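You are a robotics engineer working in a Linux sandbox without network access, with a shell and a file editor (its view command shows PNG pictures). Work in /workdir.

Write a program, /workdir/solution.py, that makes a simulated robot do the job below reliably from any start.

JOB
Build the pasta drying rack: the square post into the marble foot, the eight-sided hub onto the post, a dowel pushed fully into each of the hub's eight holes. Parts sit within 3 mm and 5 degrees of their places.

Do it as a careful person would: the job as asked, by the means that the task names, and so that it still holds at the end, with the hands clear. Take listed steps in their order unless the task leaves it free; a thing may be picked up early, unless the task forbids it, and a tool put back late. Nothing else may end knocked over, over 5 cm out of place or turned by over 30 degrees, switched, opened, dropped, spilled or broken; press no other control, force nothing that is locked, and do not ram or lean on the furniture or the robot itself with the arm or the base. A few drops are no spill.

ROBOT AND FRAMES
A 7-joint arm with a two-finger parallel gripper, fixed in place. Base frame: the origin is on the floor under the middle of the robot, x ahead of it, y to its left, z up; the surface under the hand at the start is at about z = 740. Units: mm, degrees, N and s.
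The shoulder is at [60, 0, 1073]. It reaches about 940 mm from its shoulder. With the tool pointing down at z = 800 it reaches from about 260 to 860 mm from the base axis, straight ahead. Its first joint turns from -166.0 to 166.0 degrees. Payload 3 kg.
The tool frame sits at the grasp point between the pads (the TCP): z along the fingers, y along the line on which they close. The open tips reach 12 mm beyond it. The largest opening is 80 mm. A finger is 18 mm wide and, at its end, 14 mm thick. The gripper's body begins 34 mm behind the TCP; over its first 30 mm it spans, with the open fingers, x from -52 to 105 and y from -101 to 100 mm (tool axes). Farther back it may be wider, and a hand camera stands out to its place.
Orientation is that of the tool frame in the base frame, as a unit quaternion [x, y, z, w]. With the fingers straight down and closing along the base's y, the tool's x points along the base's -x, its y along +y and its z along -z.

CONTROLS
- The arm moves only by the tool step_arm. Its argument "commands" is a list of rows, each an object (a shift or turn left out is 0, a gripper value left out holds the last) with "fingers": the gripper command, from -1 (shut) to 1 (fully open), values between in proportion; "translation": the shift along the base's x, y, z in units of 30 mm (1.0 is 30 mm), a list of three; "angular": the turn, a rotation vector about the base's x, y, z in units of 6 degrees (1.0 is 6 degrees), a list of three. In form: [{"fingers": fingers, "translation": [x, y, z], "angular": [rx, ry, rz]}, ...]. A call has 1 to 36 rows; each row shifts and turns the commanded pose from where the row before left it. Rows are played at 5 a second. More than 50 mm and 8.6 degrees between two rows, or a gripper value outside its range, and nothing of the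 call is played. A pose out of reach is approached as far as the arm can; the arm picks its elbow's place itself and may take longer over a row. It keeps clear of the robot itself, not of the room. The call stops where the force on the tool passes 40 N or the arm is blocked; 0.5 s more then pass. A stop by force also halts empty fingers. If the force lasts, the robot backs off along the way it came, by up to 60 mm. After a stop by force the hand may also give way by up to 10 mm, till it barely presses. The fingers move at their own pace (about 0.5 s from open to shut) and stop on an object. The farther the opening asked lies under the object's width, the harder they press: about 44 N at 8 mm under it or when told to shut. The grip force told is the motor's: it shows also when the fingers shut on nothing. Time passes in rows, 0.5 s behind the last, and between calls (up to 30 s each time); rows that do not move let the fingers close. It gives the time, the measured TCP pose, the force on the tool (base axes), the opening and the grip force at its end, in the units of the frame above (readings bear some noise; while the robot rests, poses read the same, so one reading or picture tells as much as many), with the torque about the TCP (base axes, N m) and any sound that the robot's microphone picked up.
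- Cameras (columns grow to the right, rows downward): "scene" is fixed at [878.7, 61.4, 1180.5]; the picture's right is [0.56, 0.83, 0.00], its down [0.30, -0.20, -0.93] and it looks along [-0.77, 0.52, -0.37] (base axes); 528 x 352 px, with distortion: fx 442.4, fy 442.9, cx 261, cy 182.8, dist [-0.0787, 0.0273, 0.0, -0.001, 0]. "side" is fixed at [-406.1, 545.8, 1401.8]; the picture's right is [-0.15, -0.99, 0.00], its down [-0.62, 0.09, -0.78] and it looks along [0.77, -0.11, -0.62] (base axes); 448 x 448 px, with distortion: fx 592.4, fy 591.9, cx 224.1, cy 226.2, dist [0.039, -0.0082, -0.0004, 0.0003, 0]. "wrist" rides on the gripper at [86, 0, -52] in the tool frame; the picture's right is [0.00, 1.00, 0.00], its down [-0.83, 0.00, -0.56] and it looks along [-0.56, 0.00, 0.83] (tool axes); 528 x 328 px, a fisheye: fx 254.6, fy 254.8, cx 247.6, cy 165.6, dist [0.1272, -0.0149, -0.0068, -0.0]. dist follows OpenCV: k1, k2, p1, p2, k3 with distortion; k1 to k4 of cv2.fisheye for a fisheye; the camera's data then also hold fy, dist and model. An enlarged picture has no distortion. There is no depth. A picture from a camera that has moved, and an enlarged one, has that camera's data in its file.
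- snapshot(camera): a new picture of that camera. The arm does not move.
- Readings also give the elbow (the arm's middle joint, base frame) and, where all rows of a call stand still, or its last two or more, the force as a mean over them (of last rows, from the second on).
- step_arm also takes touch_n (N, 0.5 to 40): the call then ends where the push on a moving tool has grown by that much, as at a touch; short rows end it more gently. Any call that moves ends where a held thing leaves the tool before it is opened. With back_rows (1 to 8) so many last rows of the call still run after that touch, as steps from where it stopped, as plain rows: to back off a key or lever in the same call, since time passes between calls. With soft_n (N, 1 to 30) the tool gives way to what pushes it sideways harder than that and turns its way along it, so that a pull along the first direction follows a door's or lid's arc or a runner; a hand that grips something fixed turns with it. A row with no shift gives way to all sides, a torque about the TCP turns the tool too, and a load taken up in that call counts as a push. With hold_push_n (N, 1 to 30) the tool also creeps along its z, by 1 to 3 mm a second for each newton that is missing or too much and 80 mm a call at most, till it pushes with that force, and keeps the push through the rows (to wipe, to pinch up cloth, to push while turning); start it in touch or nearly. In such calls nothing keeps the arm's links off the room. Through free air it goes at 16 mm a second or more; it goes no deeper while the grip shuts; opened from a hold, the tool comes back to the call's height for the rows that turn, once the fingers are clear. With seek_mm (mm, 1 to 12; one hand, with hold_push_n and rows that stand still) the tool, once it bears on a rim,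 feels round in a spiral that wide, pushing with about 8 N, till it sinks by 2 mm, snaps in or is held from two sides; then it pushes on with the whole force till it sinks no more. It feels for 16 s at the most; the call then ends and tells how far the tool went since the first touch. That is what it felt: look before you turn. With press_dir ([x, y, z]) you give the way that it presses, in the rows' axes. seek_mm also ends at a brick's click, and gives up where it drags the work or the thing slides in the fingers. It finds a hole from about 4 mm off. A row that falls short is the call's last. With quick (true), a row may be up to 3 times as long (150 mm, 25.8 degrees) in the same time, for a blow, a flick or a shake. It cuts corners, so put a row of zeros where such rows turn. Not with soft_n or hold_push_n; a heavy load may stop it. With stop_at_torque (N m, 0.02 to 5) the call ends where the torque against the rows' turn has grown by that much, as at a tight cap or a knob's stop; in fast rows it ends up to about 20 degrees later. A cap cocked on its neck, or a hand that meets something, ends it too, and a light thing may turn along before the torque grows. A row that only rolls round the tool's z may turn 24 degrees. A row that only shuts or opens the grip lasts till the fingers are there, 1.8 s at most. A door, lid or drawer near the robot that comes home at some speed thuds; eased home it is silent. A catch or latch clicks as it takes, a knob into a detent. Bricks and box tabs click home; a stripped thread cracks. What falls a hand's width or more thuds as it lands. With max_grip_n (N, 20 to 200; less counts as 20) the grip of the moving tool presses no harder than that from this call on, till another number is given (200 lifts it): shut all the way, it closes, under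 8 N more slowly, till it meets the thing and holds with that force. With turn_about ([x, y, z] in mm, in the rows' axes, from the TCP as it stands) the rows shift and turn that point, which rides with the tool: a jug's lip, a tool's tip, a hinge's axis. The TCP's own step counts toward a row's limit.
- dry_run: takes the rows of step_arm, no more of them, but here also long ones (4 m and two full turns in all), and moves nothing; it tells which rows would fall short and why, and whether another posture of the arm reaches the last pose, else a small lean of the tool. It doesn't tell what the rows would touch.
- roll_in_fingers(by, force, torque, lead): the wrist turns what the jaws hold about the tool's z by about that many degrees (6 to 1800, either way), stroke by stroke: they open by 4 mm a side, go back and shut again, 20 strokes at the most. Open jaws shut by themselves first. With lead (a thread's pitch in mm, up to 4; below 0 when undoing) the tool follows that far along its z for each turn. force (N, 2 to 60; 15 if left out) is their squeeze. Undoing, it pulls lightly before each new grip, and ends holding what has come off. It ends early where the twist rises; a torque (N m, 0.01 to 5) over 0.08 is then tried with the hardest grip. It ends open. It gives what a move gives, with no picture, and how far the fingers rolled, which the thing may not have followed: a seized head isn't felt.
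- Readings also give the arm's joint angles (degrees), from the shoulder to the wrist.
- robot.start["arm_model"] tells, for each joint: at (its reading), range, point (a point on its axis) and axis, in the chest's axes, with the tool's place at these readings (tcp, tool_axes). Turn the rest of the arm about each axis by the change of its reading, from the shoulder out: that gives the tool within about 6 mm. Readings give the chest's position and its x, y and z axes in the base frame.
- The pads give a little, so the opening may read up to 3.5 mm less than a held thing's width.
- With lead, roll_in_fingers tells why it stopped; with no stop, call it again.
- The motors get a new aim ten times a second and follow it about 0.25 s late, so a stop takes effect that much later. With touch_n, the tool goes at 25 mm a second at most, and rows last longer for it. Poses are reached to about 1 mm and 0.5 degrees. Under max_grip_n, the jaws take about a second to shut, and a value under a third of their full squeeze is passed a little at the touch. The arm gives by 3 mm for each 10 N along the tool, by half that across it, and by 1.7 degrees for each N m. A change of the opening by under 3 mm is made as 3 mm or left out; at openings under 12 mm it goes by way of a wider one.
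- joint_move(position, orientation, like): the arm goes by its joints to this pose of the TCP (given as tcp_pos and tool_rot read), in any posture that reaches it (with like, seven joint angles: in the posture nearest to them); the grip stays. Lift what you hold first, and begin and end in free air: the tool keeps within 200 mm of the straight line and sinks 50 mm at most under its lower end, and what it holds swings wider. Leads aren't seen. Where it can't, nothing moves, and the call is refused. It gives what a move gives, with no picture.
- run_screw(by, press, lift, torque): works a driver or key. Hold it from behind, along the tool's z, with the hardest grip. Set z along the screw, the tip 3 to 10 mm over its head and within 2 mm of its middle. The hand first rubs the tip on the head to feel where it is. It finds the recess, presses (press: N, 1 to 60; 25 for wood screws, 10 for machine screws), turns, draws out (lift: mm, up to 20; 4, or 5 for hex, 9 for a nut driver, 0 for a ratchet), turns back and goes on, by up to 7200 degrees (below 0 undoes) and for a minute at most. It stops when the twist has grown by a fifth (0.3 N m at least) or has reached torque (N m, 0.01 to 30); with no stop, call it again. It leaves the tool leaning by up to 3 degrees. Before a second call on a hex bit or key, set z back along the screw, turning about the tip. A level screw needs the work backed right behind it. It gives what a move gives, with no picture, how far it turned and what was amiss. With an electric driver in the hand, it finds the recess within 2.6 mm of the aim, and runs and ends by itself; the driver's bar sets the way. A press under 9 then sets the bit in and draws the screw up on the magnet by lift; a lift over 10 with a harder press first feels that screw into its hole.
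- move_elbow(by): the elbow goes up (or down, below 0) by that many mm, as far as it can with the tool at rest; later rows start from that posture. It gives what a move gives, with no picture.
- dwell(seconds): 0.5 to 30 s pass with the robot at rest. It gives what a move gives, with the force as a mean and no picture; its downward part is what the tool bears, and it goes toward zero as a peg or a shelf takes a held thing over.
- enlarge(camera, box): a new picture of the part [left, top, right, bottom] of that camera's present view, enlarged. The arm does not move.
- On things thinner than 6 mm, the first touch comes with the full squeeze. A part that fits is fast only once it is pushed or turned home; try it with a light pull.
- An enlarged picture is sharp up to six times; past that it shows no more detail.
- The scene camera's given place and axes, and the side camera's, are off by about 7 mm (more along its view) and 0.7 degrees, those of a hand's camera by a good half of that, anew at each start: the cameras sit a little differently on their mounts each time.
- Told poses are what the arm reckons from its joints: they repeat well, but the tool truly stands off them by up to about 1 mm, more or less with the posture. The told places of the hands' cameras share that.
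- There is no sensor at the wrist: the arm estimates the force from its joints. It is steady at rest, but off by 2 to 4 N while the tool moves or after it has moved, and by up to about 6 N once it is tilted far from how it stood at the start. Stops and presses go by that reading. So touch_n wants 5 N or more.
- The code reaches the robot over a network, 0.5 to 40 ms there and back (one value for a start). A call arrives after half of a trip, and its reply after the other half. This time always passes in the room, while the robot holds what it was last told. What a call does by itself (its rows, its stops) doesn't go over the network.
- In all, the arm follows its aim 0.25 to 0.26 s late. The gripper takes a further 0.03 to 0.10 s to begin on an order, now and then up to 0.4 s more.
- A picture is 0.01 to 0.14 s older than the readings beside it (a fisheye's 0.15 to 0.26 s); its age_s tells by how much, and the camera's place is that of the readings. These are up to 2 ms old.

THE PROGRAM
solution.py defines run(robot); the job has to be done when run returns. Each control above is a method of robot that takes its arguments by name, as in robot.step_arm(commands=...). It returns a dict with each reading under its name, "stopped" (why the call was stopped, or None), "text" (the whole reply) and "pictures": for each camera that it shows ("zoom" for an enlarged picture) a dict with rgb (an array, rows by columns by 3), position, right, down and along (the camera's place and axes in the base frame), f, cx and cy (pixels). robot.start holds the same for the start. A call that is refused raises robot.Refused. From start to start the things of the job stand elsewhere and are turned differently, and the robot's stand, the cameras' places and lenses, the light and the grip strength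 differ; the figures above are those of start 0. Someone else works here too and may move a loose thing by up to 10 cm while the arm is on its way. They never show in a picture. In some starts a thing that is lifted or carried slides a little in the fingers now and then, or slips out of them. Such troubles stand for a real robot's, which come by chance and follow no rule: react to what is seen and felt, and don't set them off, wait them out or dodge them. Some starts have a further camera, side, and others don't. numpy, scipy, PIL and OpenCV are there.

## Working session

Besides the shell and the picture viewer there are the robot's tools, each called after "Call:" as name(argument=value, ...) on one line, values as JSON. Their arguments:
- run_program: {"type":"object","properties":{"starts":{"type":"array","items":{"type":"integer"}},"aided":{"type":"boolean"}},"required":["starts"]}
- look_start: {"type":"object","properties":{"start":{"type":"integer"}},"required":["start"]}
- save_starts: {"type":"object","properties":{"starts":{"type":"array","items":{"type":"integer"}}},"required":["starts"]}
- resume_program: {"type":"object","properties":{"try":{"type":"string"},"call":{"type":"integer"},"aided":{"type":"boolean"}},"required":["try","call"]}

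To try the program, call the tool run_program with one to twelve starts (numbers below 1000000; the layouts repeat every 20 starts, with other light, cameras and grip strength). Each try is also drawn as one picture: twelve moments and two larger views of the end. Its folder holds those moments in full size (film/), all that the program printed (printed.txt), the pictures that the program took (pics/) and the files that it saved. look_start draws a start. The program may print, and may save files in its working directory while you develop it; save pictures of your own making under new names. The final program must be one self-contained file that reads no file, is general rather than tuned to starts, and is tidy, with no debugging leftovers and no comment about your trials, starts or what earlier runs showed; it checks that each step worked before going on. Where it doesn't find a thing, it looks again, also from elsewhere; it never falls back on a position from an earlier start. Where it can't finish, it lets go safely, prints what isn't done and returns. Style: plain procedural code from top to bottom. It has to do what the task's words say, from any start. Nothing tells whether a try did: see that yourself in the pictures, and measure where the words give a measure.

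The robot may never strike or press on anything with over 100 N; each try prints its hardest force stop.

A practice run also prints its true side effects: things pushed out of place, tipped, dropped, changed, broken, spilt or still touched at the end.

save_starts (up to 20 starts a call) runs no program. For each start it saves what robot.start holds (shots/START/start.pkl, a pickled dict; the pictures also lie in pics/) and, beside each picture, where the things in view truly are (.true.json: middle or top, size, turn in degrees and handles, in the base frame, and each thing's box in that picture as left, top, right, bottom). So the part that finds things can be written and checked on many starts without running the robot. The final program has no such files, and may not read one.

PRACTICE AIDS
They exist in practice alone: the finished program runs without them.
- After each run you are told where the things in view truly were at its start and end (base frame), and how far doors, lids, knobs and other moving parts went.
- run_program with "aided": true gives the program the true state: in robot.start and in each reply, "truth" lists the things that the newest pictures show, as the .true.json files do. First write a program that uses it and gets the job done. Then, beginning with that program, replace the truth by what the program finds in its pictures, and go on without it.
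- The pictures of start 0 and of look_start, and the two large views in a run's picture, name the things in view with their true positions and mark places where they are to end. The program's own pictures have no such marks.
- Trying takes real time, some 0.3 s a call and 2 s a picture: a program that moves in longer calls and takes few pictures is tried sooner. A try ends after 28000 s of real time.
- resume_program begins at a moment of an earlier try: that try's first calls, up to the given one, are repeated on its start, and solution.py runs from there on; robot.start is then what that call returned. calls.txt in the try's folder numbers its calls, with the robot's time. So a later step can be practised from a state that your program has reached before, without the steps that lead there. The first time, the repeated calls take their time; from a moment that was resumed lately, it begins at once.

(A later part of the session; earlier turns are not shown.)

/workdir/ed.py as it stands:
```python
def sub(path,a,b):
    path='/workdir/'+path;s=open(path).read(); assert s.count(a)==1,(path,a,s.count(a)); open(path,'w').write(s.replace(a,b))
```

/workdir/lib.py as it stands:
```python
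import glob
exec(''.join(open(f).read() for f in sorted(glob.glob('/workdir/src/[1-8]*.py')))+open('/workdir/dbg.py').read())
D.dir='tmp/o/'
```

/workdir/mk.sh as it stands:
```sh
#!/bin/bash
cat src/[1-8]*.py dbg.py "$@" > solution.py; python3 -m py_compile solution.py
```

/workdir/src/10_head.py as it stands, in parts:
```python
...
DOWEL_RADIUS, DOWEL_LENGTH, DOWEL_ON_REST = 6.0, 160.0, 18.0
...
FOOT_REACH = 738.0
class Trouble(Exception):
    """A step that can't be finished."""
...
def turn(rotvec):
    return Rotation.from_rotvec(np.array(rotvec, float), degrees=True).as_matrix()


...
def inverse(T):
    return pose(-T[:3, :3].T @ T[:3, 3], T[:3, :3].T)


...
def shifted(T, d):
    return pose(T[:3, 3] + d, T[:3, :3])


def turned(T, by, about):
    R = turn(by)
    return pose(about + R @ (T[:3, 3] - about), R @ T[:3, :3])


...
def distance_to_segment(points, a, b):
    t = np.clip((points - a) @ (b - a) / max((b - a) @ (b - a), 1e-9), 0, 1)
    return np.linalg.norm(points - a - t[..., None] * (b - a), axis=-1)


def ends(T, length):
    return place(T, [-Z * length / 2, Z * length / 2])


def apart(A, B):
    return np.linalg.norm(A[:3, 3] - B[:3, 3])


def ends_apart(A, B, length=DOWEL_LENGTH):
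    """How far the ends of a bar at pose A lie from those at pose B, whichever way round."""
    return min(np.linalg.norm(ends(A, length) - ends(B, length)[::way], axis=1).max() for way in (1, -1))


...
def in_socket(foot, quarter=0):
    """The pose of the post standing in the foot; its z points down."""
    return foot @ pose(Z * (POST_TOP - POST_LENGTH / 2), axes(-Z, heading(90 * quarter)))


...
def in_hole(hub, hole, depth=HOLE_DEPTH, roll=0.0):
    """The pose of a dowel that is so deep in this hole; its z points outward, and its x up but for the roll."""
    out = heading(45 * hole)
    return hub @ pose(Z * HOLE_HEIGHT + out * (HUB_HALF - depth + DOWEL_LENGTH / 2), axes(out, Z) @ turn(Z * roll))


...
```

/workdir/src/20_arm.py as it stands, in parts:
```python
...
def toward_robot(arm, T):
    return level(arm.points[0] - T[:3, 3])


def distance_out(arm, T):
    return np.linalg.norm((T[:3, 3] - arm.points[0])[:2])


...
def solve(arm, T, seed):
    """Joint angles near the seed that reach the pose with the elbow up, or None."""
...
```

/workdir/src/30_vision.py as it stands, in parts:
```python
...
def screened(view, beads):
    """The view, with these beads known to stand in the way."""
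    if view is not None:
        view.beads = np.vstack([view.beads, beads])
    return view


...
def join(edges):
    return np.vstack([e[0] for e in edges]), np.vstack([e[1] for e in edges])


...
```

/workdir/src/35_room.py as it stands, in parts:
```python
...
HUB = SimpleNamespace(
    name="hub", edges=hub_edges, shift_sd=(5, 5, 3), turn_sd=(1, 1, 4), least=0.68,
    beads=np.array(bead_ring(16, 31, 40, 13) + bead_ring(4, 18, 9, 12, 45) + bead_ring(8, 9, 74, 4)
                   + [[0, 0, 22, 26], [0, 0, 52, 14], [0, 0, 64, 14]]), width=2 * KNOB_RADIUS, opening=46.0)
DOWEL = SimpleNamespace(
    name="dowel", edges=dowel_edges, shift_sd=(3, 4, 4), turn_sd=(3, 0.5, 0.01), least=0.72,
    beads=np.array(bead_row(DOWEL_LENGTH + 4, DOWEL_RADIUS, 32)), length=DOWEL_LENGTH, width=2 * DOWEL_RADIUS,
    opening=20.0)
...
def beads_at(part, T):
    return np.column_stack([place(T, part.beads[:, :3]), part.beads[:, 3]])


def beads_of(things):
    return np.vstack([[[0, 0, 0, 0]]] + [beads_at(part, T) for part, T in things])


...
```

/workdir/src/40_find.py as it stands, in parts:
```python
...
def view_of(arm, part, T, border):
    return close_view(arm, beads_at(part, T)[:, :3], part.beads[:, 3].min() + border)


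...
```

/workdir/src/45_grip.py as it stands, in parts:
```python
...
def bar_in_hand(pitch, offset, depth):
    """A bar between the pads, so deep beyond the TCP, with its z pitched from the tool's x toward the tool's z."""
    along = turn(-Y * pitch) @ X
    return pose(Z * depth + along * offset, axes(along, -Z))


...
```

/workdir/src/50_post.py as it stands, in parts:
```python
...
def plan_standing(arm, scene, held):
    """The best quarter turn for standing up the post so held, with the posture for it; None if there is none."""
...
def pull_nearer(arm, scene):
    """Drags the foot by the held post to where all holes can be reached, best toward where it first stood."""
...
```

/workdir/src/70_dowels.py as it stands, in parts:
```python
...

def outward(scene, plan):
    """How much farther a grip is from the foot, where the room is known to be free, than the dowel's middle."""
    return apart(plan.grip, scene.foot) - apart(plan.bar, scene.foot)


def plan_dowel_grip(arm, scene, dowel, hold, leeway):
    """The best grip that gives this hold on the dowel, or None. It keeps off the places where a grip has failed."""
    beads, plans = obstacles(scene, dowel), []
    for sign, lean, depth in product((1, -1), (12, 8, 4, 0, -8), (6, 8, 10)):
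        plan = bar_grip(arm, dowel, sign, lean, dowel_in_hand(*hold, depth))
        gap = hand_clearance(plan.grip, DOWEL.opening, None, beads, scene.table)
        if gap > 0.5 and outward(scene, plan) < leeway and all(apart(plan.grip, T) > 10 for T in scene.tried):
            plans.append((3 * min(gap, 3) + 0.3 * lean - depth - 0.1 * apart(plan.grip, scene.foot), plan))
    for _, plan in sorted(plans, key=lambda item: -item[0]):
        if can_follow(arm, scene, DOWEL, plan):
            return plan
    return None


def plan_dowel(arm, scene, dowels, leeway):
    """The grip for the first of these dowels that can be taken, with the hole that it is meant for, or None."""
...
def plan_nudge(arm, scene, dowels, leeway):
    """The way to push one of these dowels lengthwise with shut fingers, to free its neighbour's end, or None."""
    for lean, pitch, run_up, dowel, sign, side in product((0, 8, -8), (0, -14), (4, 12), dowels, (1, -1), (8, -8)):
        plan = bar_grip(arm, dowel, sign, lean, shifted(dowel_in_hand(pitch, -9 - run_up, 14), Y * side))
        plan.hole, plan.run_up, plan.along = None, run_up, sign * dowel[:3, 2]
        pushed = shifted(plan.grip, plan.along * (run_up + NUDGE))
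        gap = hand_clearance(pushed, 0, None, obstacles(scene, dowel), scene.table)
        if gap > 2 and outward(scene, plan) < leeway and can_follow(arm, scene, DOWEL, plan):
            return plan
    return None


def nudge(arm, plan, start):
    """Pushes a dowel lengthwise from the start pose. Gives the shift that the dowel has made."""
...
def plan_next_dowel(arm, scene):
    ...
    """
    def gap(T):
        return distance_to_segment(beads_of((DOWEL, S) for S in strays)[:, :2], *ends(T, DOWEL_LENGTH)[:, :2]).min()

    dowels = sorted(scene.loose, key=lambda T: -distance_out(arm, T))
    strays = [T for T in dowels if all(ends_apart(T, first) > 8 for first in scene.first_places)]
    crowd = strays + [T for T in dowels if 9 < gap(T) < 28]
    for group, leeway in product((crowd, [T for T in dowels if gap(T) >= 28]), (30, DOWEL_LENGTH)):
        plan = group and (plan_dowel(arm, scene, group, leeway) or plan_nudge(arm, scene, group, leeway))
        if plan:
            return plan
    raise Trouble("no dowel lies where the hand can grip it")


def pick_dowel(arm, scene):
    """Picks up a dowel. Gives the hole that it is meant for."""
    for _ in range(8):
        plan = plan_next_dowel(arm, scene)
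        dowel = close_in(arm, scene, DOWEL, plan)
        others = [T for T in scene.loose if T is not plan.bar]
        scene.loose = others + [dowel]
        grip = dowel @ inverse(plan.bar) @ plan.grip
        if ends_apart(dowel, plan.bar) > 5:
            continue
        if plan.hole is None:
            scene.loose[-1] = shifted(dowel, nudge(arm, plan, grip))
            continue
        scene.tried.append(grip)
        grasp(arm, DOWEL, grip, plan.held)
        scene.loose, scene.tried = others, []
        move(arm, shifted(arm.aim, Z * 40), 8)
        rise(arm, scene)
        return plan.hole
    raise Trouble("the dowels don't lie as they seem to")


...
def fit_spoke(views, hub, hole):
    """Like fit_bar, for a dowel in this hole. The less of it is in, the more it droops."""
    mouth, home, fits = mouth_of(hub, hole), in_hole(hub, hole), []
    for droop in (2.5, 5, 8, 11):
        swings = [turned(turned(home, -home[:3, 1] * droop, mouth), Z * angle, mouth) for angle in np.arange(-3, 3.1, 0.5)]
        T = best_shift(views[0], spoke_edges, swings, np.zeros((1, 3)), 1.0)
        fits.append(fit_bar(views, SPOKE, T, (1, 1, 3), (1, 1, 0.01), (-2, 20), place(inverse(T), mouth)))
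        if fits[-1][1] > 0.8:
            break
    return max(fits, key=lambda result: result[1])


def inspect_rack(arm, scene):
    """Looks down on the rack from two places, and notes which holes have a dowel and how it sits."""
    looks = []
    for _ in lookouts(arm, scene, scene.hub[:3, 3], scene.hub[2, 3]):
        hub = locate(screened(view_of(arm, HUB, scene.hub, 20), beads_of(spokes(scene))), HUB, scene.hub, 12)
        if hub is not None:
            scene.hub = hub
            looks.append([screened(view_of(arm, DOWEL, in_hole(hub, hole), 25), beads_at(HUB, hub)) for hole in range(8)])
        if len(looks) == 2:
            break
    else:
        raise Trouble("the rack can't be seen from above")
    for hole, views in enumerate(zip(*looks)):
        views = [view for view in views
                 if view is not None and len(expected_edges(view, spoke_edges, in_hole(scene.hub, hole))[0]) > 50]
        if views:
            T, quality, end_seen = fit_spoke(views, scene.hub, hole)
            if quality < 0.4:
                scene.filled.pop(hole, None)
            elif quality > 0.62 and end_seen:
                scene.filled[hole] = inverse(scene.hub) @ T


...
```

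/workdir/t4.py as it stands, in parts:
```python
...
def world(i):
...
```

```bash
cd /workdir && python3 - <<'E'
from ed import sub
sub('src/70_dowels.py','''    def gap(T):
        return distance_to_segment(beads_of((DOWEL, S) for S in strays)[:, :2], *ends(T, DOWEL_LENGTH)[:, :2]).min()

    dowels = sorted(scene.loose, key=lambda T: -distance_out(arm, T))
    strays = [T for T in dowels if all(ends_apart(T, first) > 8 for first in scene.first_places)]
    crowd = strays + [T for T in dowels if 9 < gap(T) < 28]
    for group, leeway in product((crowd, [T for T in dowels if gap(T) >= 28]), (30, DOWEL_LENGTH)):
        plan = group and (plan_dowel(arm, scene, group, leeway) or plan_nudge(arm, scene, group, leeway))
        if plan:
            return plan
    raise Trouble("no dowel lies where the hand can grip it")
''','''    def gap(T, others):
        return distance_to_segment(beads_of((DOWEL, S) for S in others)[:, :2], *ends(T, DOWEL_LENGTH)[:, :2]).min()

    dowels = sorted(scene.loose, key=lambda T: -distance_out(arm, T))
    strays = [T for T in dowels if all(ends_apart(T, first) > 8 for first in scene.first_places)]
    crowd = strays + [T for T in dowels if 9 < gap(T, strays) < 28]
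    for group, leeway in product((crowd, [T for T in dowels if gap(T, strays) >= 28]), (30, DOWEL_LENGTH)):
        jammed = [T for T in group if gap(T, [S for S in dowels if S is not T]) < 28]
        plan = group and (plan_dowel(arm, scene, group, leeway) or plan_nudge(arm, scene, jammed, leeway))
        if plan:
            return plan
    raise Trouble("no dowel can be gripped so as to reach an empty hole")
''')
sub('src/70_dowels.py','''def outward(scene, plan):
    """How much farther a grip is from the foot, where the room is known to be free, than the dowel's middle."""
    return apart(plan.grip, scene.foot) - apart(plan.bar, scene.foot)
''','''def worth_trying(scene, plan, leeway):
    """Whether a grip is untried, and not much farther than the dowel from the foot, where the room is free."""
    return (all(apart(plan.grip, T) > 10 for T in scene.tried)
            and apart(plan.grip, scene.foot) - apart(plan.bar, scene.foot) < leeway)
''')
sub('src/70_dowels.py','''The best grip that gives this hold on the dowel, or None. It keeps off the places where a grip has failed."""''','''The best grip that gives this hold on the dowel, or None."""''')
sub('src/70_dowels.py','''        if gap > 0.5 and outward(scene, plan) < leeway and all(apart(plan.grip, T) > 10 for T in scene.tried):''','''        if gap > 0.5 and worth_trying(scene, plan, leeway):''')
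sub('src/70_dowels.py','''        if gap > 2 and outward(scene, plan) < leeway and can_follow''','''        if gap > 2 and worth_trying(scene, plan, leeway) and can_follow''')
sub('src/70_dowels.py','''        if plan.hole is None:
            scene.loose[-1] = shifted(dowel, nudge(arm, plan, grip))
            continue
        scene.tried.append(grip)
''','''        scene.tried.append(grip)
        if plan.hole is None:
            scene.loose[-1] = shifted(dowel, nudge(arm, plan, grip))
            continue
''')
E
cat t21.py; timeout 500 python3 t21.py
```

```text
from t4 import *
import multiprocessing as mp
def one(a):
    i,seed=a
    arm,scene,card,pu,pv=world(i);t0=time.time();scene.filled={};scene.tried=[];scene.first_places=list(scene.loose)
    g=np.random.default_rng(seed*100+i);n=g.integers(0,7)
    scene.post=in_socket(scene.foot);scene.hub=on_post(scene.post)
    out=['%d r%.0f n%d'%(i,distance_out(arm,scene.hub),n)];dropped=False
    for _ in range(16):
        if not scene.loose: break
        if len(scene.filled)==n and not dropped:
            L=sorted(scene.loose,key=lambda T:-distance_out(arm,T));dropped=True
            k=min(g.integers(0,2),len(L)-2);T=shifted(blend(L[k],L[k+1],.5),L[0][:3,2]*g.uniform(-6,6))
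            scene.loose=L[1:]+[T];out.append('DROP%d'%k)
        try: p=plan_next_dowel(arm,scene)
        except Trouble as e: out.append('FAIL');break
        scene.loose=[T for T in scene.loose if T is not p.bar]
        cg=cardgap(arm,scene,card,p.path,p.joints,20)
        if p.hole is None:
            scene.loose.append(shifted(p.bar,p.along*NUDGE));out.append('nudge c%d'%cg);continue
        hole=p.hole
        q=plan_insertion(arm,scene,hole,p.held,-2)
        load=SimpleNamespace(part=DOWEL,held=p.held)
        L=shifted(p.grip,Z*40);j=solve(arm,L,p.joints);c,_,gap=way_up(arm,scene,L,j,12,load)
        cg2=cardgap(arm,scene,card,straight(L,c[0],20)+straight(*c,20),j,12,load) if c else -999
        c,_,gap3=way_up(arm,scene,q.look,q.joints,12,load)
        out.append('p%.0f L%.0f up%.0f/%d/%.0f'%(np.degrees(np.arctan2(p.held[2,2],p.held[0,2]))%360,80-inverse(p.held)[2,3]*-1,gap,cg2,gap3))
        scene.filled[hole]=in_hole(np.eye(4),hole)
    return ' | '.join(out)+' %.0fs'%(time.time()-t0)
if __name__=='__main__':
    with mp.Pool(2) as p:
        for s in p.map(one,[(i,int(sys.argv[1])) for i in (map(int,sys.argv[2:]) if sys.argv[2:] else range(20))],1): print(s)Traceback (most recent call last):
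  File "/workdir/t21.py", line 32, in <module>
    for s in p.map(one,[(i,int(sys.argv[1])) for i in (map(int,sys.argv[2:]) if sys.argv[2:] else range(20))],1): print(s)
                               ~~~~~~~~^^^
IndexError: list index out of range
```

```bash
cd /workdir && cat > t29.py <<'E'
from t4 import *
import multiprocessing as mp
def one(i):
    global glide
    import lib
    arm,scene,card,pu,pv=world(i);scene.filled={};scene.tried=[];scene.first_foot=scene.foot;scene.post=None
    out=-toward_robot(arm,scene.foot);res=[]
    def fake(arm,T,*a,**k): arm.tcp=arm.aim=T
    lib.glide=fake
    for dist,ang in ((0,0),(60,0),(100,0),(100,45),(100,-45)):
        scene.foot=f=shifted(scene.first_foot,turn(Z*ang)@out*dist);r0=distance_out(arm,f)
        if r0<=FOOT_REACH: continue
        held=bar_in_hand(170,30,9);p=plan_standing(arm,scene,held)
        if p is None: res.append('%d:nostand'%r0);continue
        arm.tcp=arm.aim=in_socket(f,p[0])@inverse(held);arm.joints=solve(arm,arm.tcp,p[1]);t=time.time()
        pull_nearer(arm,scene)
        res.append('%d>%d(%d,first %d,%.1fs)'%(r0,distance_out(arm,scene.foot),apart(f,scene.foot),apart(scene.foot,scene.first_foot),time.time()-t))
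    return '%d '%i+' '.join(res)
if __name__=='__main__':
    with mp.Pool(2) as p:
        for s in p.map(one,range(20)): print(s)
E
python3 t29.py
```

```text
0 740>697(43,first 56,0.0s)
1 759>716(43,first 16,0.0s) 799>705(94,first 5,0.0s) 773>701(97,first 2,0.0s) 773>701(97,first 2,0.0s)
2 747>690(56,first 3,0.0s) 787>692(94,first 5,0.0s) 761>710(67,first 32,0.0s) 761>691(93,first 6,0.0s)
3 758>701(56,first 43,0.0s)
4 746>714(32,first 67,0.0s)
5 763>706(56,first 43,0.0s)
6 
7 775>697(78,first 22,0.0s) 749>691(78,first 22,0.0s) 749>691(78,first 22,0.0s)
8 
9 774>715(59,first 2,0.0s) 814>715(99,first 2,0.0s) 788>718(94,first 5,0.0s) 788>721(109,first 18,0.0s)
10 
11 
12 754>711(43,first 16,0.0s) 794>713(81,first 18,0.0s) 768>702(88,first 11,0.0s) 768>702(88,first 11,0.0s)
13 780>718(61,first 2,0.0s) 820>718(102,first 2,0.0s) 794>719(100,first 1,0.0s) 794:nostand
14 741>709(32,first 27,0.0s) 781>698(83,first 16,0.0s) 755>711(59,first 40,0.0s) 755>711(59,first 40,0.0s)
15 790>720(70,first 10,0.0s) 830>720(110,first 10,0.0s) 804>720(97,first 20,0.0s) 804:nostand
16 
17 
18 739>720(18,first 18,0.0s) 799>719(80,first 20,0.0s) 839>721(118,first 18,0.0s) 813>720(110,first 19,0.0s) 813>735(123,first 27,0.1s)
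19 763>715(48,first 11,0.0s) 803>707(96,first 3,0.0s) 777>708(93,first 6,0.0s) 777>708(93,first 6,0.0s)
```

```bash
cd /workdir && timeout 560 python3 t21.py 1 | cut -c1-260
```

```text
0 r641 n5 | p188 L55 up33/12/54 | p352 L55 up38/46/53 | p352 L55 up48/79/54 | p352 L55 up52/113/54 | p352 L55 up52/147/54 | DROP1 | nudge c203 | nudge c252 | p180 L150 up51/233/55 | p352 L55 up50/218/54 | p352 L55 up43/248/54 6s
1 r700 n2 | p352 L55 up29/20/35 | p180 L54 up24/52/52 | DROP1 | nudge c111 | nudge c160 | p180 L150 up24/141/55 | p8 L53 up52/122/53 | p352 L55 up52/158/53 | p352 L55 up52/188/54 | p352 L55 up50/222/54 | p352 L55 up50/265/54 6s
2 r687 n3 | p188 L55 up39/52/52 | p352 L55 up52/86/54 | p8 L53 up29/119/54 | DROP0 | nudge c161 | p166 L149 up48/184/58 | p352 L55 up57/180/54 | p352 L55 up52/221/54 | p352 L55 up52/251/54 | p352 L55 up69/280/54 5s
3 r658 n3 | p188 L55 up41/45/54 | p352 L55 up50/79/54 | p0 L54 up53/113/55 | DROP0 | nudge c195 | p166 L149 up48/173/52 | p352 L55 up52/181/54 | p352 L55 up52/215/54 | p352 L55 up52/248/54 | p352 L55 up28/277/54 5s
4 r647 n4 | p352 L55 up52/46/54 | p188 L55 up52/80/54 | p352 L55 up52/114/54 | p0 L54 up53/147/55 | DROP1 | nudge c205 | nudge c255 | p180 L150 up51/241/53 | p352 L55 up52/195/54 | p352 L55 up52/219/54 | p352 L55 up50/271/54 5s
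5 r664 n1 | p188 L55 up52/16/54 | DROP1 | nudge c78 | nudge c93 | p180 L150 up52/121/55 | nudge c105 | p166 L149 up52/79/58 | p0 L54 up58/103/55 | p352 L55 up52/149/54 | p352 L55 up52/175/54 | p352 L55 up52/204/54 | p352 L55 up35/230/54 9s
6 r624 n3 | p188 L55 up12/54/54 | p352 L55 up21/83/54 | p352 L55 up37/117/53 | DROP1 | nudge c179 | nudge c228 | p166 L149 up49/206/54 | p352 L55 up52/180/54 | p352 L55 up52/209/54 | p352 L55 up52/252/54 | p352 L55 up57/284/54 6s
7 r676 n0 | DROP1 | nudge c103 | p180 L150 up53/81/52 | nudge c103 | p180 L150 up12/85/55 | p0 L54 up58/96/53 | p352 L55 up52/133/59 | p352 L55 up52/167/54 | p352 L55 up53/201/54 | p352 L55 up52/235/54 | p352 L55 up66/273/54 9s
8 r559 n0 | DROP1 | nudge c86 | p180 L150 up53/67/55 | nudge c88 | p180 L150 up17/54/55 | p352 L55 up42/77/54 | p352 L55 up49/115/54 | p352 L55 up52/149/54 | p352 L55 up52/183/54 | p352 L55 up22/217/54 | p352 L55 up37/230/54 7s
9 r715 n3 | p188 L55 up16/47/54 | p352 L55 up17/54/54 | p173 L53 up18/110/52 | DROP1 | nudge c169 | nudge c182 | p180 L150 up40/192/60 | nudge c187 | p180 L150 up38/165/55 | p14 L69 up57/179/52 | p352 L55 up46/223/54 | p352 L55 up55/264/54 7s
10 r616 n4 | p188 L55 up13/30/54 | p352 L55 up23/63/54 | p352 L55 up39/97/54 | p352 L55 up51/131/54 | DROP1 | nudge c193 | nudge c241 | p180 L150 up50/221/55 | p352 L55 up52/201/54 | p352 L55 up50/234/54 | p352 L55 up48/266/54 6s
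11 r587 n3 | p188 L55 up45/14/54 | p352 L55 up48/48/54 | p352 L55 up52/82/54 | DROP0 | nudge c157 | p180 L150 up38/143/55 | p352 L55 up52/133/54 | p352 L55 up52/176/54 | p352 L55 up52/205/54 | p352 L55 up39/209/54 5s
12 r695 n1 | p188 L55 up52/36/52 | DROP0 | nudge c72 | p180 L150 up25/96/55 | p8 L53 up57/96/54 | p352 L55 up52/136/54 | p352 L55 up53/170/53 | p352 L55 up52/204/54 | p352 L55 up52/237/54 | p352 L55 up22/279/54 4s
13 r720 n2 | p352 L55 up40/37/54 | p173 L53 up27/69/52 | DROP0 | nudge c142 | p180 L150 up19/125/55 | p20 L75 up52/136/52 | p352 L55 up52/172/53 | p352 L55 up52/206/54 | p352 L55 up52/240/54 | p352 L55 up63/282/54 4s
14 r682 n1 | p188 L55 up31/12/54 | DROP1 | nudge c90 | nudge c133 | p180 L150 up25/111/55 | p8 L53 up52/80/53 | p352 L55 up52/113/59 | p352 L55 up52/147/54 | p352 L55 up52/181/54 | p352 L55 up52/207/54 | p352 L55 up59/247/54 7s
15 r731 n4 | p352 L55 up47/14/54 | p173 L53 up33/47/52 | p352 L55 up52/82/54 | p26 L81 up53/96/51 | DROP1 | nudge c174 | nudge c224 | p166 L149 up49/208/58 | p352 L55 up52/179/54 | p352 L55 up52/206/54 | p352 L55 up65/257/54 5s
16 r625 n1 | p352 L55 up39/40/52 | DROP0 | nudge c99 | p180 L150 up25/118/52 | p352 L55 up57/101/54 | p352 L55 up52/142/54 | p352 L55 up52/174/54 | p352 L55 up52/200/54 | p352 L55 up37/227/54 | p352 L55 up59/246/54 5s
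17 r613 n0 | DROP1 | nudge c5 | nudge c22 | p180 L150 up53/61/55 | nudge c48 | p180 L150 up50/67/55 | p352 L55 up16/79/54 | p352 L55 up30/106/54 | p352 L55 up44/140/54 | p352 L55 up52/174/54 | p352 L55 up52/208/54 | p352 L55 up26/209/54 14s
18 r740 n2 | p188 L55 up22/10/52 | p352 L55 up38/44/54 | DROP1 | nudge c172 | nudge c156 | p180 L150 up20/126/55 | nudge c130 | p180 L150 up52/152/60 | p26 L82 up55/92/53 | p20 L75 up52/175/51 | p352 L55 up52/212/54 | p352 L55 up72/254/54 8s
19 r704 n2 | p0 L54 up14/50/36 | p173 L53 up11/68/52 | DROP1 | nudge c182 | nudge c128 | p180 L150 up18/160/36 | p8 L53 up52/136/53 | p352 L55 up52/172/53 | p352 L55 up52/204/54 | p352 L55 up52/238/54 | p352 L55 up56/281/54 6s
```

```bash
cd /workdir && sed -n 60,412p src/30_vision.py; awk 'length>120{print FILENAME": "FNR}' src/*.py
```

```text
# ---------------------------------------------------------------- the parts' edges

def line_edge(a, b, count):
    points = np.linspace(a, b, count + 2)[1:-1]
    return points, np.tile(unit(np.subtract(b, a)), (count, 1))


def polygon_edge(sides, half, z, count):
    """Points, tangents and outward normals of a level regular polygon."""
    normals = np.repeat([heading(360 * i / sides) for i in range(sides)], count, 0)
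    tangents = np.cross(Z, normals)
    along = np.tile(np.linspace(-0.8, 0.8, count), sides)[:, None] * half * np.tan(np.pi / sides)
    return normals * half + tangents * along + Z * z, tangents, normals


def circle_edge(middle, u, v, radius, count):
    a = np.arange(count)[:, None] * 2 * np.pi / count
    normals = np.cos(a) * u + np.sin(a) * v
    return middle + radius * normals, np.cos(a) * v - np.sin(a) * u, normals


def facing(eye, edge):
    """The cosine under which the eye sees the face at each point of an edge."""
    return (unit(eye - edge[0]) * edge[2]).sum(1)


def pick(edge, chosen):
    return edge[0][chosen], edge[1][chosen]


def join(edges):
    return np.vstack([e[0] for e in edges]), np.vstack([e[1] for e in edges])


def foot_edges(eye):
    top = polygon_edge(4, COLLAR_HALF - 0.25, COLLAR_TOP, 10)
    base = polygon_edge(4, COLLAR_HALF - 0.25, MARBLE_TOP, 5)
    rim = circle_edge(Z * (MARBLE_TOP - 1.0), X, Y, FOOT_RADIUS - 0.6, 48)
    return join([polygon_edge(4, SOCKET_HALF, COLLAR_TOP, 14), pick(top, facing(eye, top) < -0.05),
                 pick(base, facing(eye, base) > 0.15), pick(rim, facing(eye, rim) < -0.2)])


def hub_edges(eye):
    top = polygon_edge(8, HUB_HALF - 0.1, HUB_TOP - 0.1, 10)
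    under = polygon_edge(8, HUB_HALF - 0.1, HUB_UNDERSIDE + 0.3, 6)
    knob = np.array([[0, 0, z, KNOB_RADIUS + 3] for z in (HUB_TOP + 2, HUB_TOP + 10, KNOB_TOP - 8)])
    side = facing(eye, top)
    edges = [pick(top, ((side < -0.03) | (side > 0.25)) & past_beads(eye, top[0], knob)),
             pick(under, facing(eye, under) > 0.15), circle_edge(Z * KNOB_TOP, X, Y, KNOB_RADIUS - 3.0, 20)]
    for k in range(8):
        out = heading(45 * k)
        middle = out * HUB_HALF + Z * HOLE_HEIGHT
        if unit(eye - middle) @ out > 0.3:
            edges.append(circle_edge(middle, np.cross(Z, out), Z, HOLE_RADIUS, 14))
    return join(edges)


def collar_edges(eye):
    """The outline of the square collar under the hub, as far as it shows beneath the octagon."""
    bottom = polygon_edge(4, COLLAR_HALF, 0.0, 14)
    edges = [pick(bottom, facing(eye, bottom) > 0.1)]
    for k in range(4):
        if (eye @ heading(90 * k) > COLLAR_HALF) != (eye @ heading(90 * k + 90) > COLLAR_HALF):
            corner = heading(90 * k + 45) * COLLAR_HALF * np.sqrt(2)
            edges.append(line_edge(corner, corner + Z * HUB_UNDERSIDE, 14))
    points, tangents = join(edges)
    crossing = points + (eye - points) * (HUB_UNDERSIDE - points[:, 2:]) / (eye[2] - points[:, 2:])
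    return pick((points, tangents), np.linalg.norm(crossing[:, :2], axis=1) > 1.1 * HUB_HALF)


def post_edges(eye):
    """The outline of the post, whose edges are rounded."""
    half = np.array([POST_HALF, POST_HALF, POST_LENGTH / 2])
    edges = []
    for i, j, k, count, rounding in ((0, 1, 2, 80, 1.2), (0, 2, 1, 12, 3.0), (1, 2, 0, 12, 3.0)):
        for si, sj in ((1, 1), (1, -1), (-1, 1), (-1, -1)):
            if (si * eye[i] > half[i]) != (sj * eye[j] > half[j]):
                corner = np.zeros(3)
                corner[[i, j]] = si * (half[i] - rounding), sj * (half[j] - rounding)
                along = np.eye(3)[k]
                out = unit(np.cross(along, eye - corner))
                corner = corner + out * rounding * np.sign(out @ corner)
                edges.append(line_edge(corner - along * (half[k] - 2), corner + along * (half[k] - 2), count))
    return join(edges)


def lying_post_edges(eye):
    """The post with its x up. Its side lies in shadow, so the top face's edge shows better than the lower one."""
    edge = post_edges(eye)
    lower = (edge[0][:, 0] < 0) & (abs(edge[1][:, 2]) > 0.5)
    if not lower.any():
        return edge
    upper, half = np.array([1, np.sign(eye[1]), 0]) * (POST_HALF - 0.5), Z * (POST_LENGTH / 2 - 2)
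    kept = (abs(eye[1]) > 0.3 * eye[0]) & (np.arange(len(lower)) % 2 == 0)
    return join([line_edge(upper - half, upper + half, 80), pick(edge, ~lower | kept)])


def stand_edges(eye):
    """The foot's edges that show past the post standing in it, and the lower part of that post."""
    post = in_socket(np.eye(4))
    points, tangents = post_edges(place(inverse(post), eye))
    sides, foot = (place(post, points), tangents @ post[:3, :3].T), foot_edges(eye)
    return join([pick(foot, past_beads(eye, foot[0], beads_at(POST, post))),
                 pick(sides, abs(sides[0][:, 2] - COLLAR_TOP - 35) < 30)])


def dowel_edges(eye):
    """The outline of a dowel, whose ends are chamfered."""
    chamfer = 1.5
    half = DOWEL_LENGTH / 2
    toward, across = level(eye), np.cross(Z, level(eye))
    lean = min(DOWEL_RADIUS / np.hypot(eye[0], eye[1]), 0.9)
    edges = []
    for s in (1, -1):
        side = DOWEL_RADIUS * (lean * toward + s * np.sqrt(1 - lean ** 2) * across)
        edges.append(line_edge(side - Z * (half - 2), side + Z * (half - 2), 80))
        height = s * eye[2] - half
        inset = 0 if abs(height) < np.hypot(eye[0], eye[1]) else chamfer
        rim = circle_edge(Z * s * (half - inset), toward, across, DOWEL_RADIUS - chamfer + inset, 40)
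        edges.append(pick(rim, rim[2] @ toward * np.sign(height) < -0.3))
    return join(edges)


def spoke_edges(eye):
    """The outline of a dowel as far as it stands out of the hub."""
    edge = dowel_edges(eye)
    return pick(edge, edge[0][:, 2] > 2 * HOLE_DEPTH - DOWEL_LENGTH / 2)


def end_edges(model):
    """Of a bar's edges, those that run across it."""
    def edges(eye):
        edge = model(eye)
        return pick(edge, abs(edge[1][:, 2]) < 0.5)
    return edges


# ---------------------------------------------------------------- fitting edges

def expected_edges(view, model, T):
    """The model's edge points that the view should show: in the base frame, in pixels, and their normals."""
    eye = view.camera[:3, 3]
    points, tangents = model(place(inverse(T), eye))
    points, tangents = place(T, points), tangents @ T[:3, :3].T
    pixels = project(view, points)
    shown = in_picture(view, pixels) & unblocked(view, points)
    normals = unit(project(view, points + 0.1 * tangents) - pixels)[:, ::-1] * [1, -1]
    return points[shown], pixels[shown], normals[shown]


def match_edges(view, model, T, reach):
    """Looks for the strongest edge within reach (mm) of each expected edge point."""
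    points, pixels, normals = expected_edges(view, model, T)
    if len(points) == 0:
        return None
    scale = view.focal[0] / np.linalg.norm(points - view.camera[:3, 3], axis=1)
    span = np.maximum(reach * scale, 2.0)[:, None]
    steps = np.arange(-np.ceil(span.max()) - 1, np.ceil(span.max()) + 1.1, 0.5)
    line = pixels[:, None] + normals[:, None] * steps[:, None]
    sideways = (normals[:, ::-1] * [1, -1])[:, None]
    profile = sum(sample(view.smooth, line + k * sideways) for k in (-1.5, 0, 1.5)) / 3
    slope = np.linalg.norm(profile[:, 2:] - profile[:, :-2], axis=2)
    steps = steps[1:-1]
    peaks = (slope[:, 1:-1] >= slope[:, :-2]) & (slope[:, 1:-1] > slope[:, 2:]) & (abs(steps[1:-1]) <= span)
    weight = np.sqrt(slope[:, 1:-1]) * peaks * np.exp(-0.5 * (steps[1:-1] / span) ** 2)
    best = weight.argmax(1) + 1
    a, b, c = (slope[np.arange(len(points)), best + k] for k in (-1, 0, 1))
    offset = steps[best] + 0.5 * np.clip(0.5 * (a - c) / np.minimum(a - 2 * b + c, -1e-6), -1, 1)
    found = (weight.max(1) > 0) & (b > 3.0)
    return SimpleNamespace(view=view, points=points, normals=normals, scale=scale, offset=offset, found=found,
                           pixels=pixels + offset[:, None] * normals)


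def fit(views, model, start, shift_sd, turn_sd, reaches=(3.0, 2.0, 1.2, 0.7, 0.5), pivot=(0, 0, 0)):
    """The pose near start at which the model's edges lie on the pictures' edges, and the share that do.

    shift_sd and turn_sd tell how far it may differ from start along and about the part's own axes.
    """
    sd = np.r_[np.broadcast_to(shift_sd, 3), np.broadcast_to(turn_sd, 3)].astype(float)
    pivot = np.array(pivot, float)

    def moved(x):
        return start @ pose(x[:3] + pivot, turn(x[3:])) @ pose(-pivot)

    x = np.zeros(6)
    for reach in reaches:
        matches = [m for m in (match_edges(v, model, moved(x), reach) for v in views) if m]
        if sum(m.found.sum() for m in matches) < 12:
            return start, 0.0
        local = [place(inverse(moved(x)), m.points[m.found]) for m in matches]
        noise = np.concatenate([np.maximum(0.35, 0.2 * reach * m.scale[m.found]) for m in matches])

        def misses(x):
            T = moved(x)
            return np.concatenate([((project(m.view, place(T, p)) - m.pixels[m.found]) * m.normals[m.found]).sum(1)
                                   for m, p in zip(matches, local)]) / noise

        for _ in range(4):
            r = misses(x)
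            J = np.column_stack([(misses(x + 0.01 * e) - r) / 0.01 for e in np.eye(6)])
            w = 0.1 / (1 + (r / 2) ** 2) ** 2
            x = x - np.linalg.solve(J.T @ (J * w[:, None]) + np.diag(sd ** -2), J.T @ (w * r) + x / sd ** 2)
    return moved(x), agreement(views, model, moved(x), 0.3 * len(views))


def agreement(views, model, T, tolerance=0.3, fewest=30):
    """The share of the expected edge points that have an edge within the tolerance (mm, or 0.7 pixels)."""
    matches = [m for m in (match_edges(v, model, T, 3 * tolerance) for v in views) if m]
    hits = sum((m.found & (abs(m.offset) < np.maximum(0.7, tolerance * m.scale))).sum() for m in matches)
    return hits / max(sum(len(m.points) for m in matches), fewest)


def level_grid(reach, step):
    ticks = np.arange(-reach, reach + 0.1, step)
    return np.array([(a, b, 0) for a in ticks for b in ticks])


def edge_field(view, T, step):
    """Which way and how much the picture's colour changes, blurred to suit a search round T by steps (mm)."""
    blur = max(0.9, 0.6 * step * view.focal[0] / apart(T, view.camera))
    soft = cv2.GaussianBlur(np.sqrt(view.rgb + 10), (0, 0), blur)
    dx, dy = (cv2.Sobel(soft, -1, *d, scale=blur / 8) for d in ((1, 0), (0, 1)))
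    return np.dstack([(dx * dx).sum(2), (dx * dy).sum(2), (dy * dy).sum(2)])


def edge_scores(view, field, points, normals, shifts):
    """For each shift of the points, how clearly the picture has edges there with these normals (0 to 1)."""
    if len(points) < 4:
        return np.zeros(len(shifts))
    pixels = project(view, points + shifts[:, None])
    g, (nx, ny) = sample(field, pixels), normals.T
    across = g[..., 0] * nx ** 2 + 2 * g[..., 1] * nx * ny + g[..., 2] * ny ** 2
    total = g[..., 0] + g[..., 2] + 1e-9
    clear = (across / total) ** 4 * np.sqrt(total / (total + 0.3)) * in_picture(view, pixels, 1)
    return clear.sum(1) / max(len(points), 15)


def best_shift(view, model, guesses, shifts, step):
    """Tries each guessed pose with each shift. Gives the one whose edges match the picture best."""
    field = edge_field(view, guesses[0], step)
    best, best_score = guesses[0], 0.0
    for T in guesses:
        points, _, normals = expected_edges(view, model, T)
        scores = edge_scores(view, field, points[::2], normals[::2], shifts)
        if scores.max() > best_score:
            best, best_score = shifted(T, shifts[scores.argmax()]), scores.max()
    return best


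def slide_to_ends(views, part, T, slides):
    """Slides a bar along its length to where its ends show best and its sides stop."""
    along = T[:3, 2]
    shifts, scores = slides[:, None] * along, -0.1 * abs(slides) / abs(slides).max()
    for view in views:
        field = edge_field(view, T, 1.0)
        points, _, normals = expected_edges(view, end_edges(part.edges), T)
        scores = scores + edge_scores(view, field, points, normals, shifts)
        points, _, normals = expected_edges(view, part.edges, T)
        z = (points - T[:3, 3]) @ along
        last = abs(abs(z) - part.length / 2 + 11) < 8
        beyond = points[last] + np.sign(z[last, None]) * along * 22
        scores = scores + 0.5 * (edge_scores(view, field, points[last], normals[last], shifts)
                                 - edge_scores(view, field, beyond, normals[last], shifts))
    return shifted(T, shifts[scores.argmax()])


def roughness(view, part, T):
    """The share of a bar's length on which its colour changes in steps, unlike smooth wood's."""
    points = np.linspace(*ends(T, part.length - 16), int(part.length / 2))
    points = points + unit(view.camera[:3, 3] - points) * part.width / 2
    pixels = project(view, points)
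    shown = in_picture(view, pixels) & unblocked(view, points)
    shade = np.log(sample(view.smooth, pixels[None])[0].mean(1) + 15)
    steps = abs(np.diff(shade))[shown[1:] & shown[:-1]]
    return (steps > 0.1).sum() / max(len(steps), 10)


# ---------------------------------------------------------------- spotting parts

MAP_STEP = 2.0


def top_map(view, middle, radius, z):
    """The picture laid onto the level plane at height z: its colours, where they are known, and the points."""
    ticks = np.arange(-radius, radius + 0.1, MAP_STEP)
    gx, gy = np.meshgrid(middle[0] + ticks, middle[1] + ticks)
    points = np.dstack([gx, gy, np.full_like(gx, z)])
    pixels = project(view, points)
    known = in_picture(view, pixels, 1)
    known[known] = unblocked(view, points[known])
    return sample(view.smooth, pixels), known, points


def strongest(score, count, spacing):
    """The cells of the highest separate peaks."""
    score = score.astype(np.float32)
    cells = []
    for _ in range(count):
        row, column = np.unravel_index(score.argmax(), score.shape)
        if score[row, column] <= 0:
            break
        cells.append((row, column))
        cv2.circle(score, (int(column), int(row)), int(spacing / MAP_STEP), 0, -1)
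    return cells


def find_blocks(view, part, middle, radius, floor):
    """Poses of the brown blobs that look like the foot or the hub, the likeliest first."""
    size, height, period = (HUB_HALF, HUB_TOP, 45) if part is HUB else (COLLAR_HALF, 45.0, 90)
    colours, known, points = top_map(view, middle, radius, floor + height)
    red, green, blue = np.log(colours + 12).transpose(2, 0, 1)
    brown = (np.clip(np.minimum(red - green, 2 * (green - blue)), 0, 0.45) * known).astype(np.float32)
    blobs = (cv2.GaussianBlur(brown, (0, 0), 0.6 * size / MAP_STEP)
             - cv2.GaussianBlur(brown, (0, 0), 1.5 * size / MAP_STEP))
    found = []
    for cell in strongest(blobs - 0.03, 5, 60):
        guesses = [upright(np.r_[points[cell][:2], floor], yaw) for yaw in np.arange(0, period, 7.5)]
        T = best_shift(view, part.edges, guesses, level_grid(15, 2.5), 2.5)
        found.append(fit([view], part.edges, T, (10, 10, 6), (0.5, 0.5, 8)))
    return [T for T, quality in sorted(found, key=lambda item: -item[1]) if quality > 0.45]


def find_bars(view, middle, radius, z, length, width, count):
    """Poses of level, light wooden bars of about this size, the clearest first."""
    colours, known, points = top_map(view, middle, radius, z)
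    if known.sum() < 100:
        return []
    wood = ((colours[..., 0] - colours[..., 2]) / np.median(colours[known].mean(1))).astype(np.float32)
    side = wood.shape[0]
    flank, cells = int(round((0.75 * width + 5) / MAP_STEP)), int(length / MAP_STEP) | 1
    best, best_angle = np.zeros_like(wood), np.zeros_like(wood)
    for angle in np.arange(0, 180, 2.5):
        M = cv2.getRotationMatrix2D(((side - 1) / 2, (side - 1) / 2), angle, 1)
        valid = cv2.warpAffine(known.astype(np.float32), M, (side, side))
        patch = cv2.blur(cv2.warpAffine(wood, M, (side, side)), (3, max(1, int(width / 4)) | 1))
        ridge = patch - np.maximum(np.roll(patch, flank, 0), np.roll(patch, -flank, 0))
        ridge = valid * np.tanh(np.maximum(ridge, 0) / 0.25)
        beyond = cv2.blur(ridge, (7, 1))
        beyond = np.roll(beyond, cells // 2 + 5, 1) + np.roll(beyond, -(cells // 2 + 5), 1)
        score = cv2.blur(ridge, (cells, 1), borderType=cv2.BORDER_CONSTANT) - 0.2 * beyond
        score = cv2.warpAffine(score, M, (side, side), flags=cv2.INTER_LINEAR | cv2.WARP_INVERSE_MAP)
        best_angle[score > best] = angle
        best = np.maximum(best, score)
    bars = []
    while len(bars) < count and best.max() > 0.4:
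        cell = np.unravel_index(best.argmax(), best.shape)
        bars.append(pose(points[cell], axes(heading(best_angle[cell]), Z)))
        parallel = abs(wrap(best_angle - best_angle[cell], 180)) < 20
        best[(distance_to_segment(points, *ends(bars[-1], 1.3 * length)) < width) & parallel] = 0
    return bars

src/70_dowels.py: 230
src/70_dowels.py: 245
```

```bash
cd /workdir && python3 - <<'E'
from ed import sub
sub('src/70_dowels.py','''        swings = [turned(turned(home, -home[:3, 1] * droop, mouth), Z * angle, mouth) for angle in np.arange(-3, 3.1, 0.5)]
''','''        drooping = turned(home, -home[:3, 1] * droop, mouth)
        swings = [turned(drooping, Z * angle, mouth) for angle in np.arange(-3, 3.1, 0.5)]
''')
sub('src/70_dowels.py','''            looks.append([screened(view_of(arm, DOWEL, in_hole(hub, hole), 25), beads_at(HUB, hub)) for hole in range(8)])
''','''            looks.append([screened(view_of(arm, DOWEL, in_hole(hub, k), 25), beads_at(HUB, hub)) for k in range(8)])
''')
E
rm -f resume.txt; ./mk.sh; awk 'length>120{print FILENAME": "FNR}' src/*.py; ls *.txt
```

```text
drops_028.txt
drops_off.txt
```

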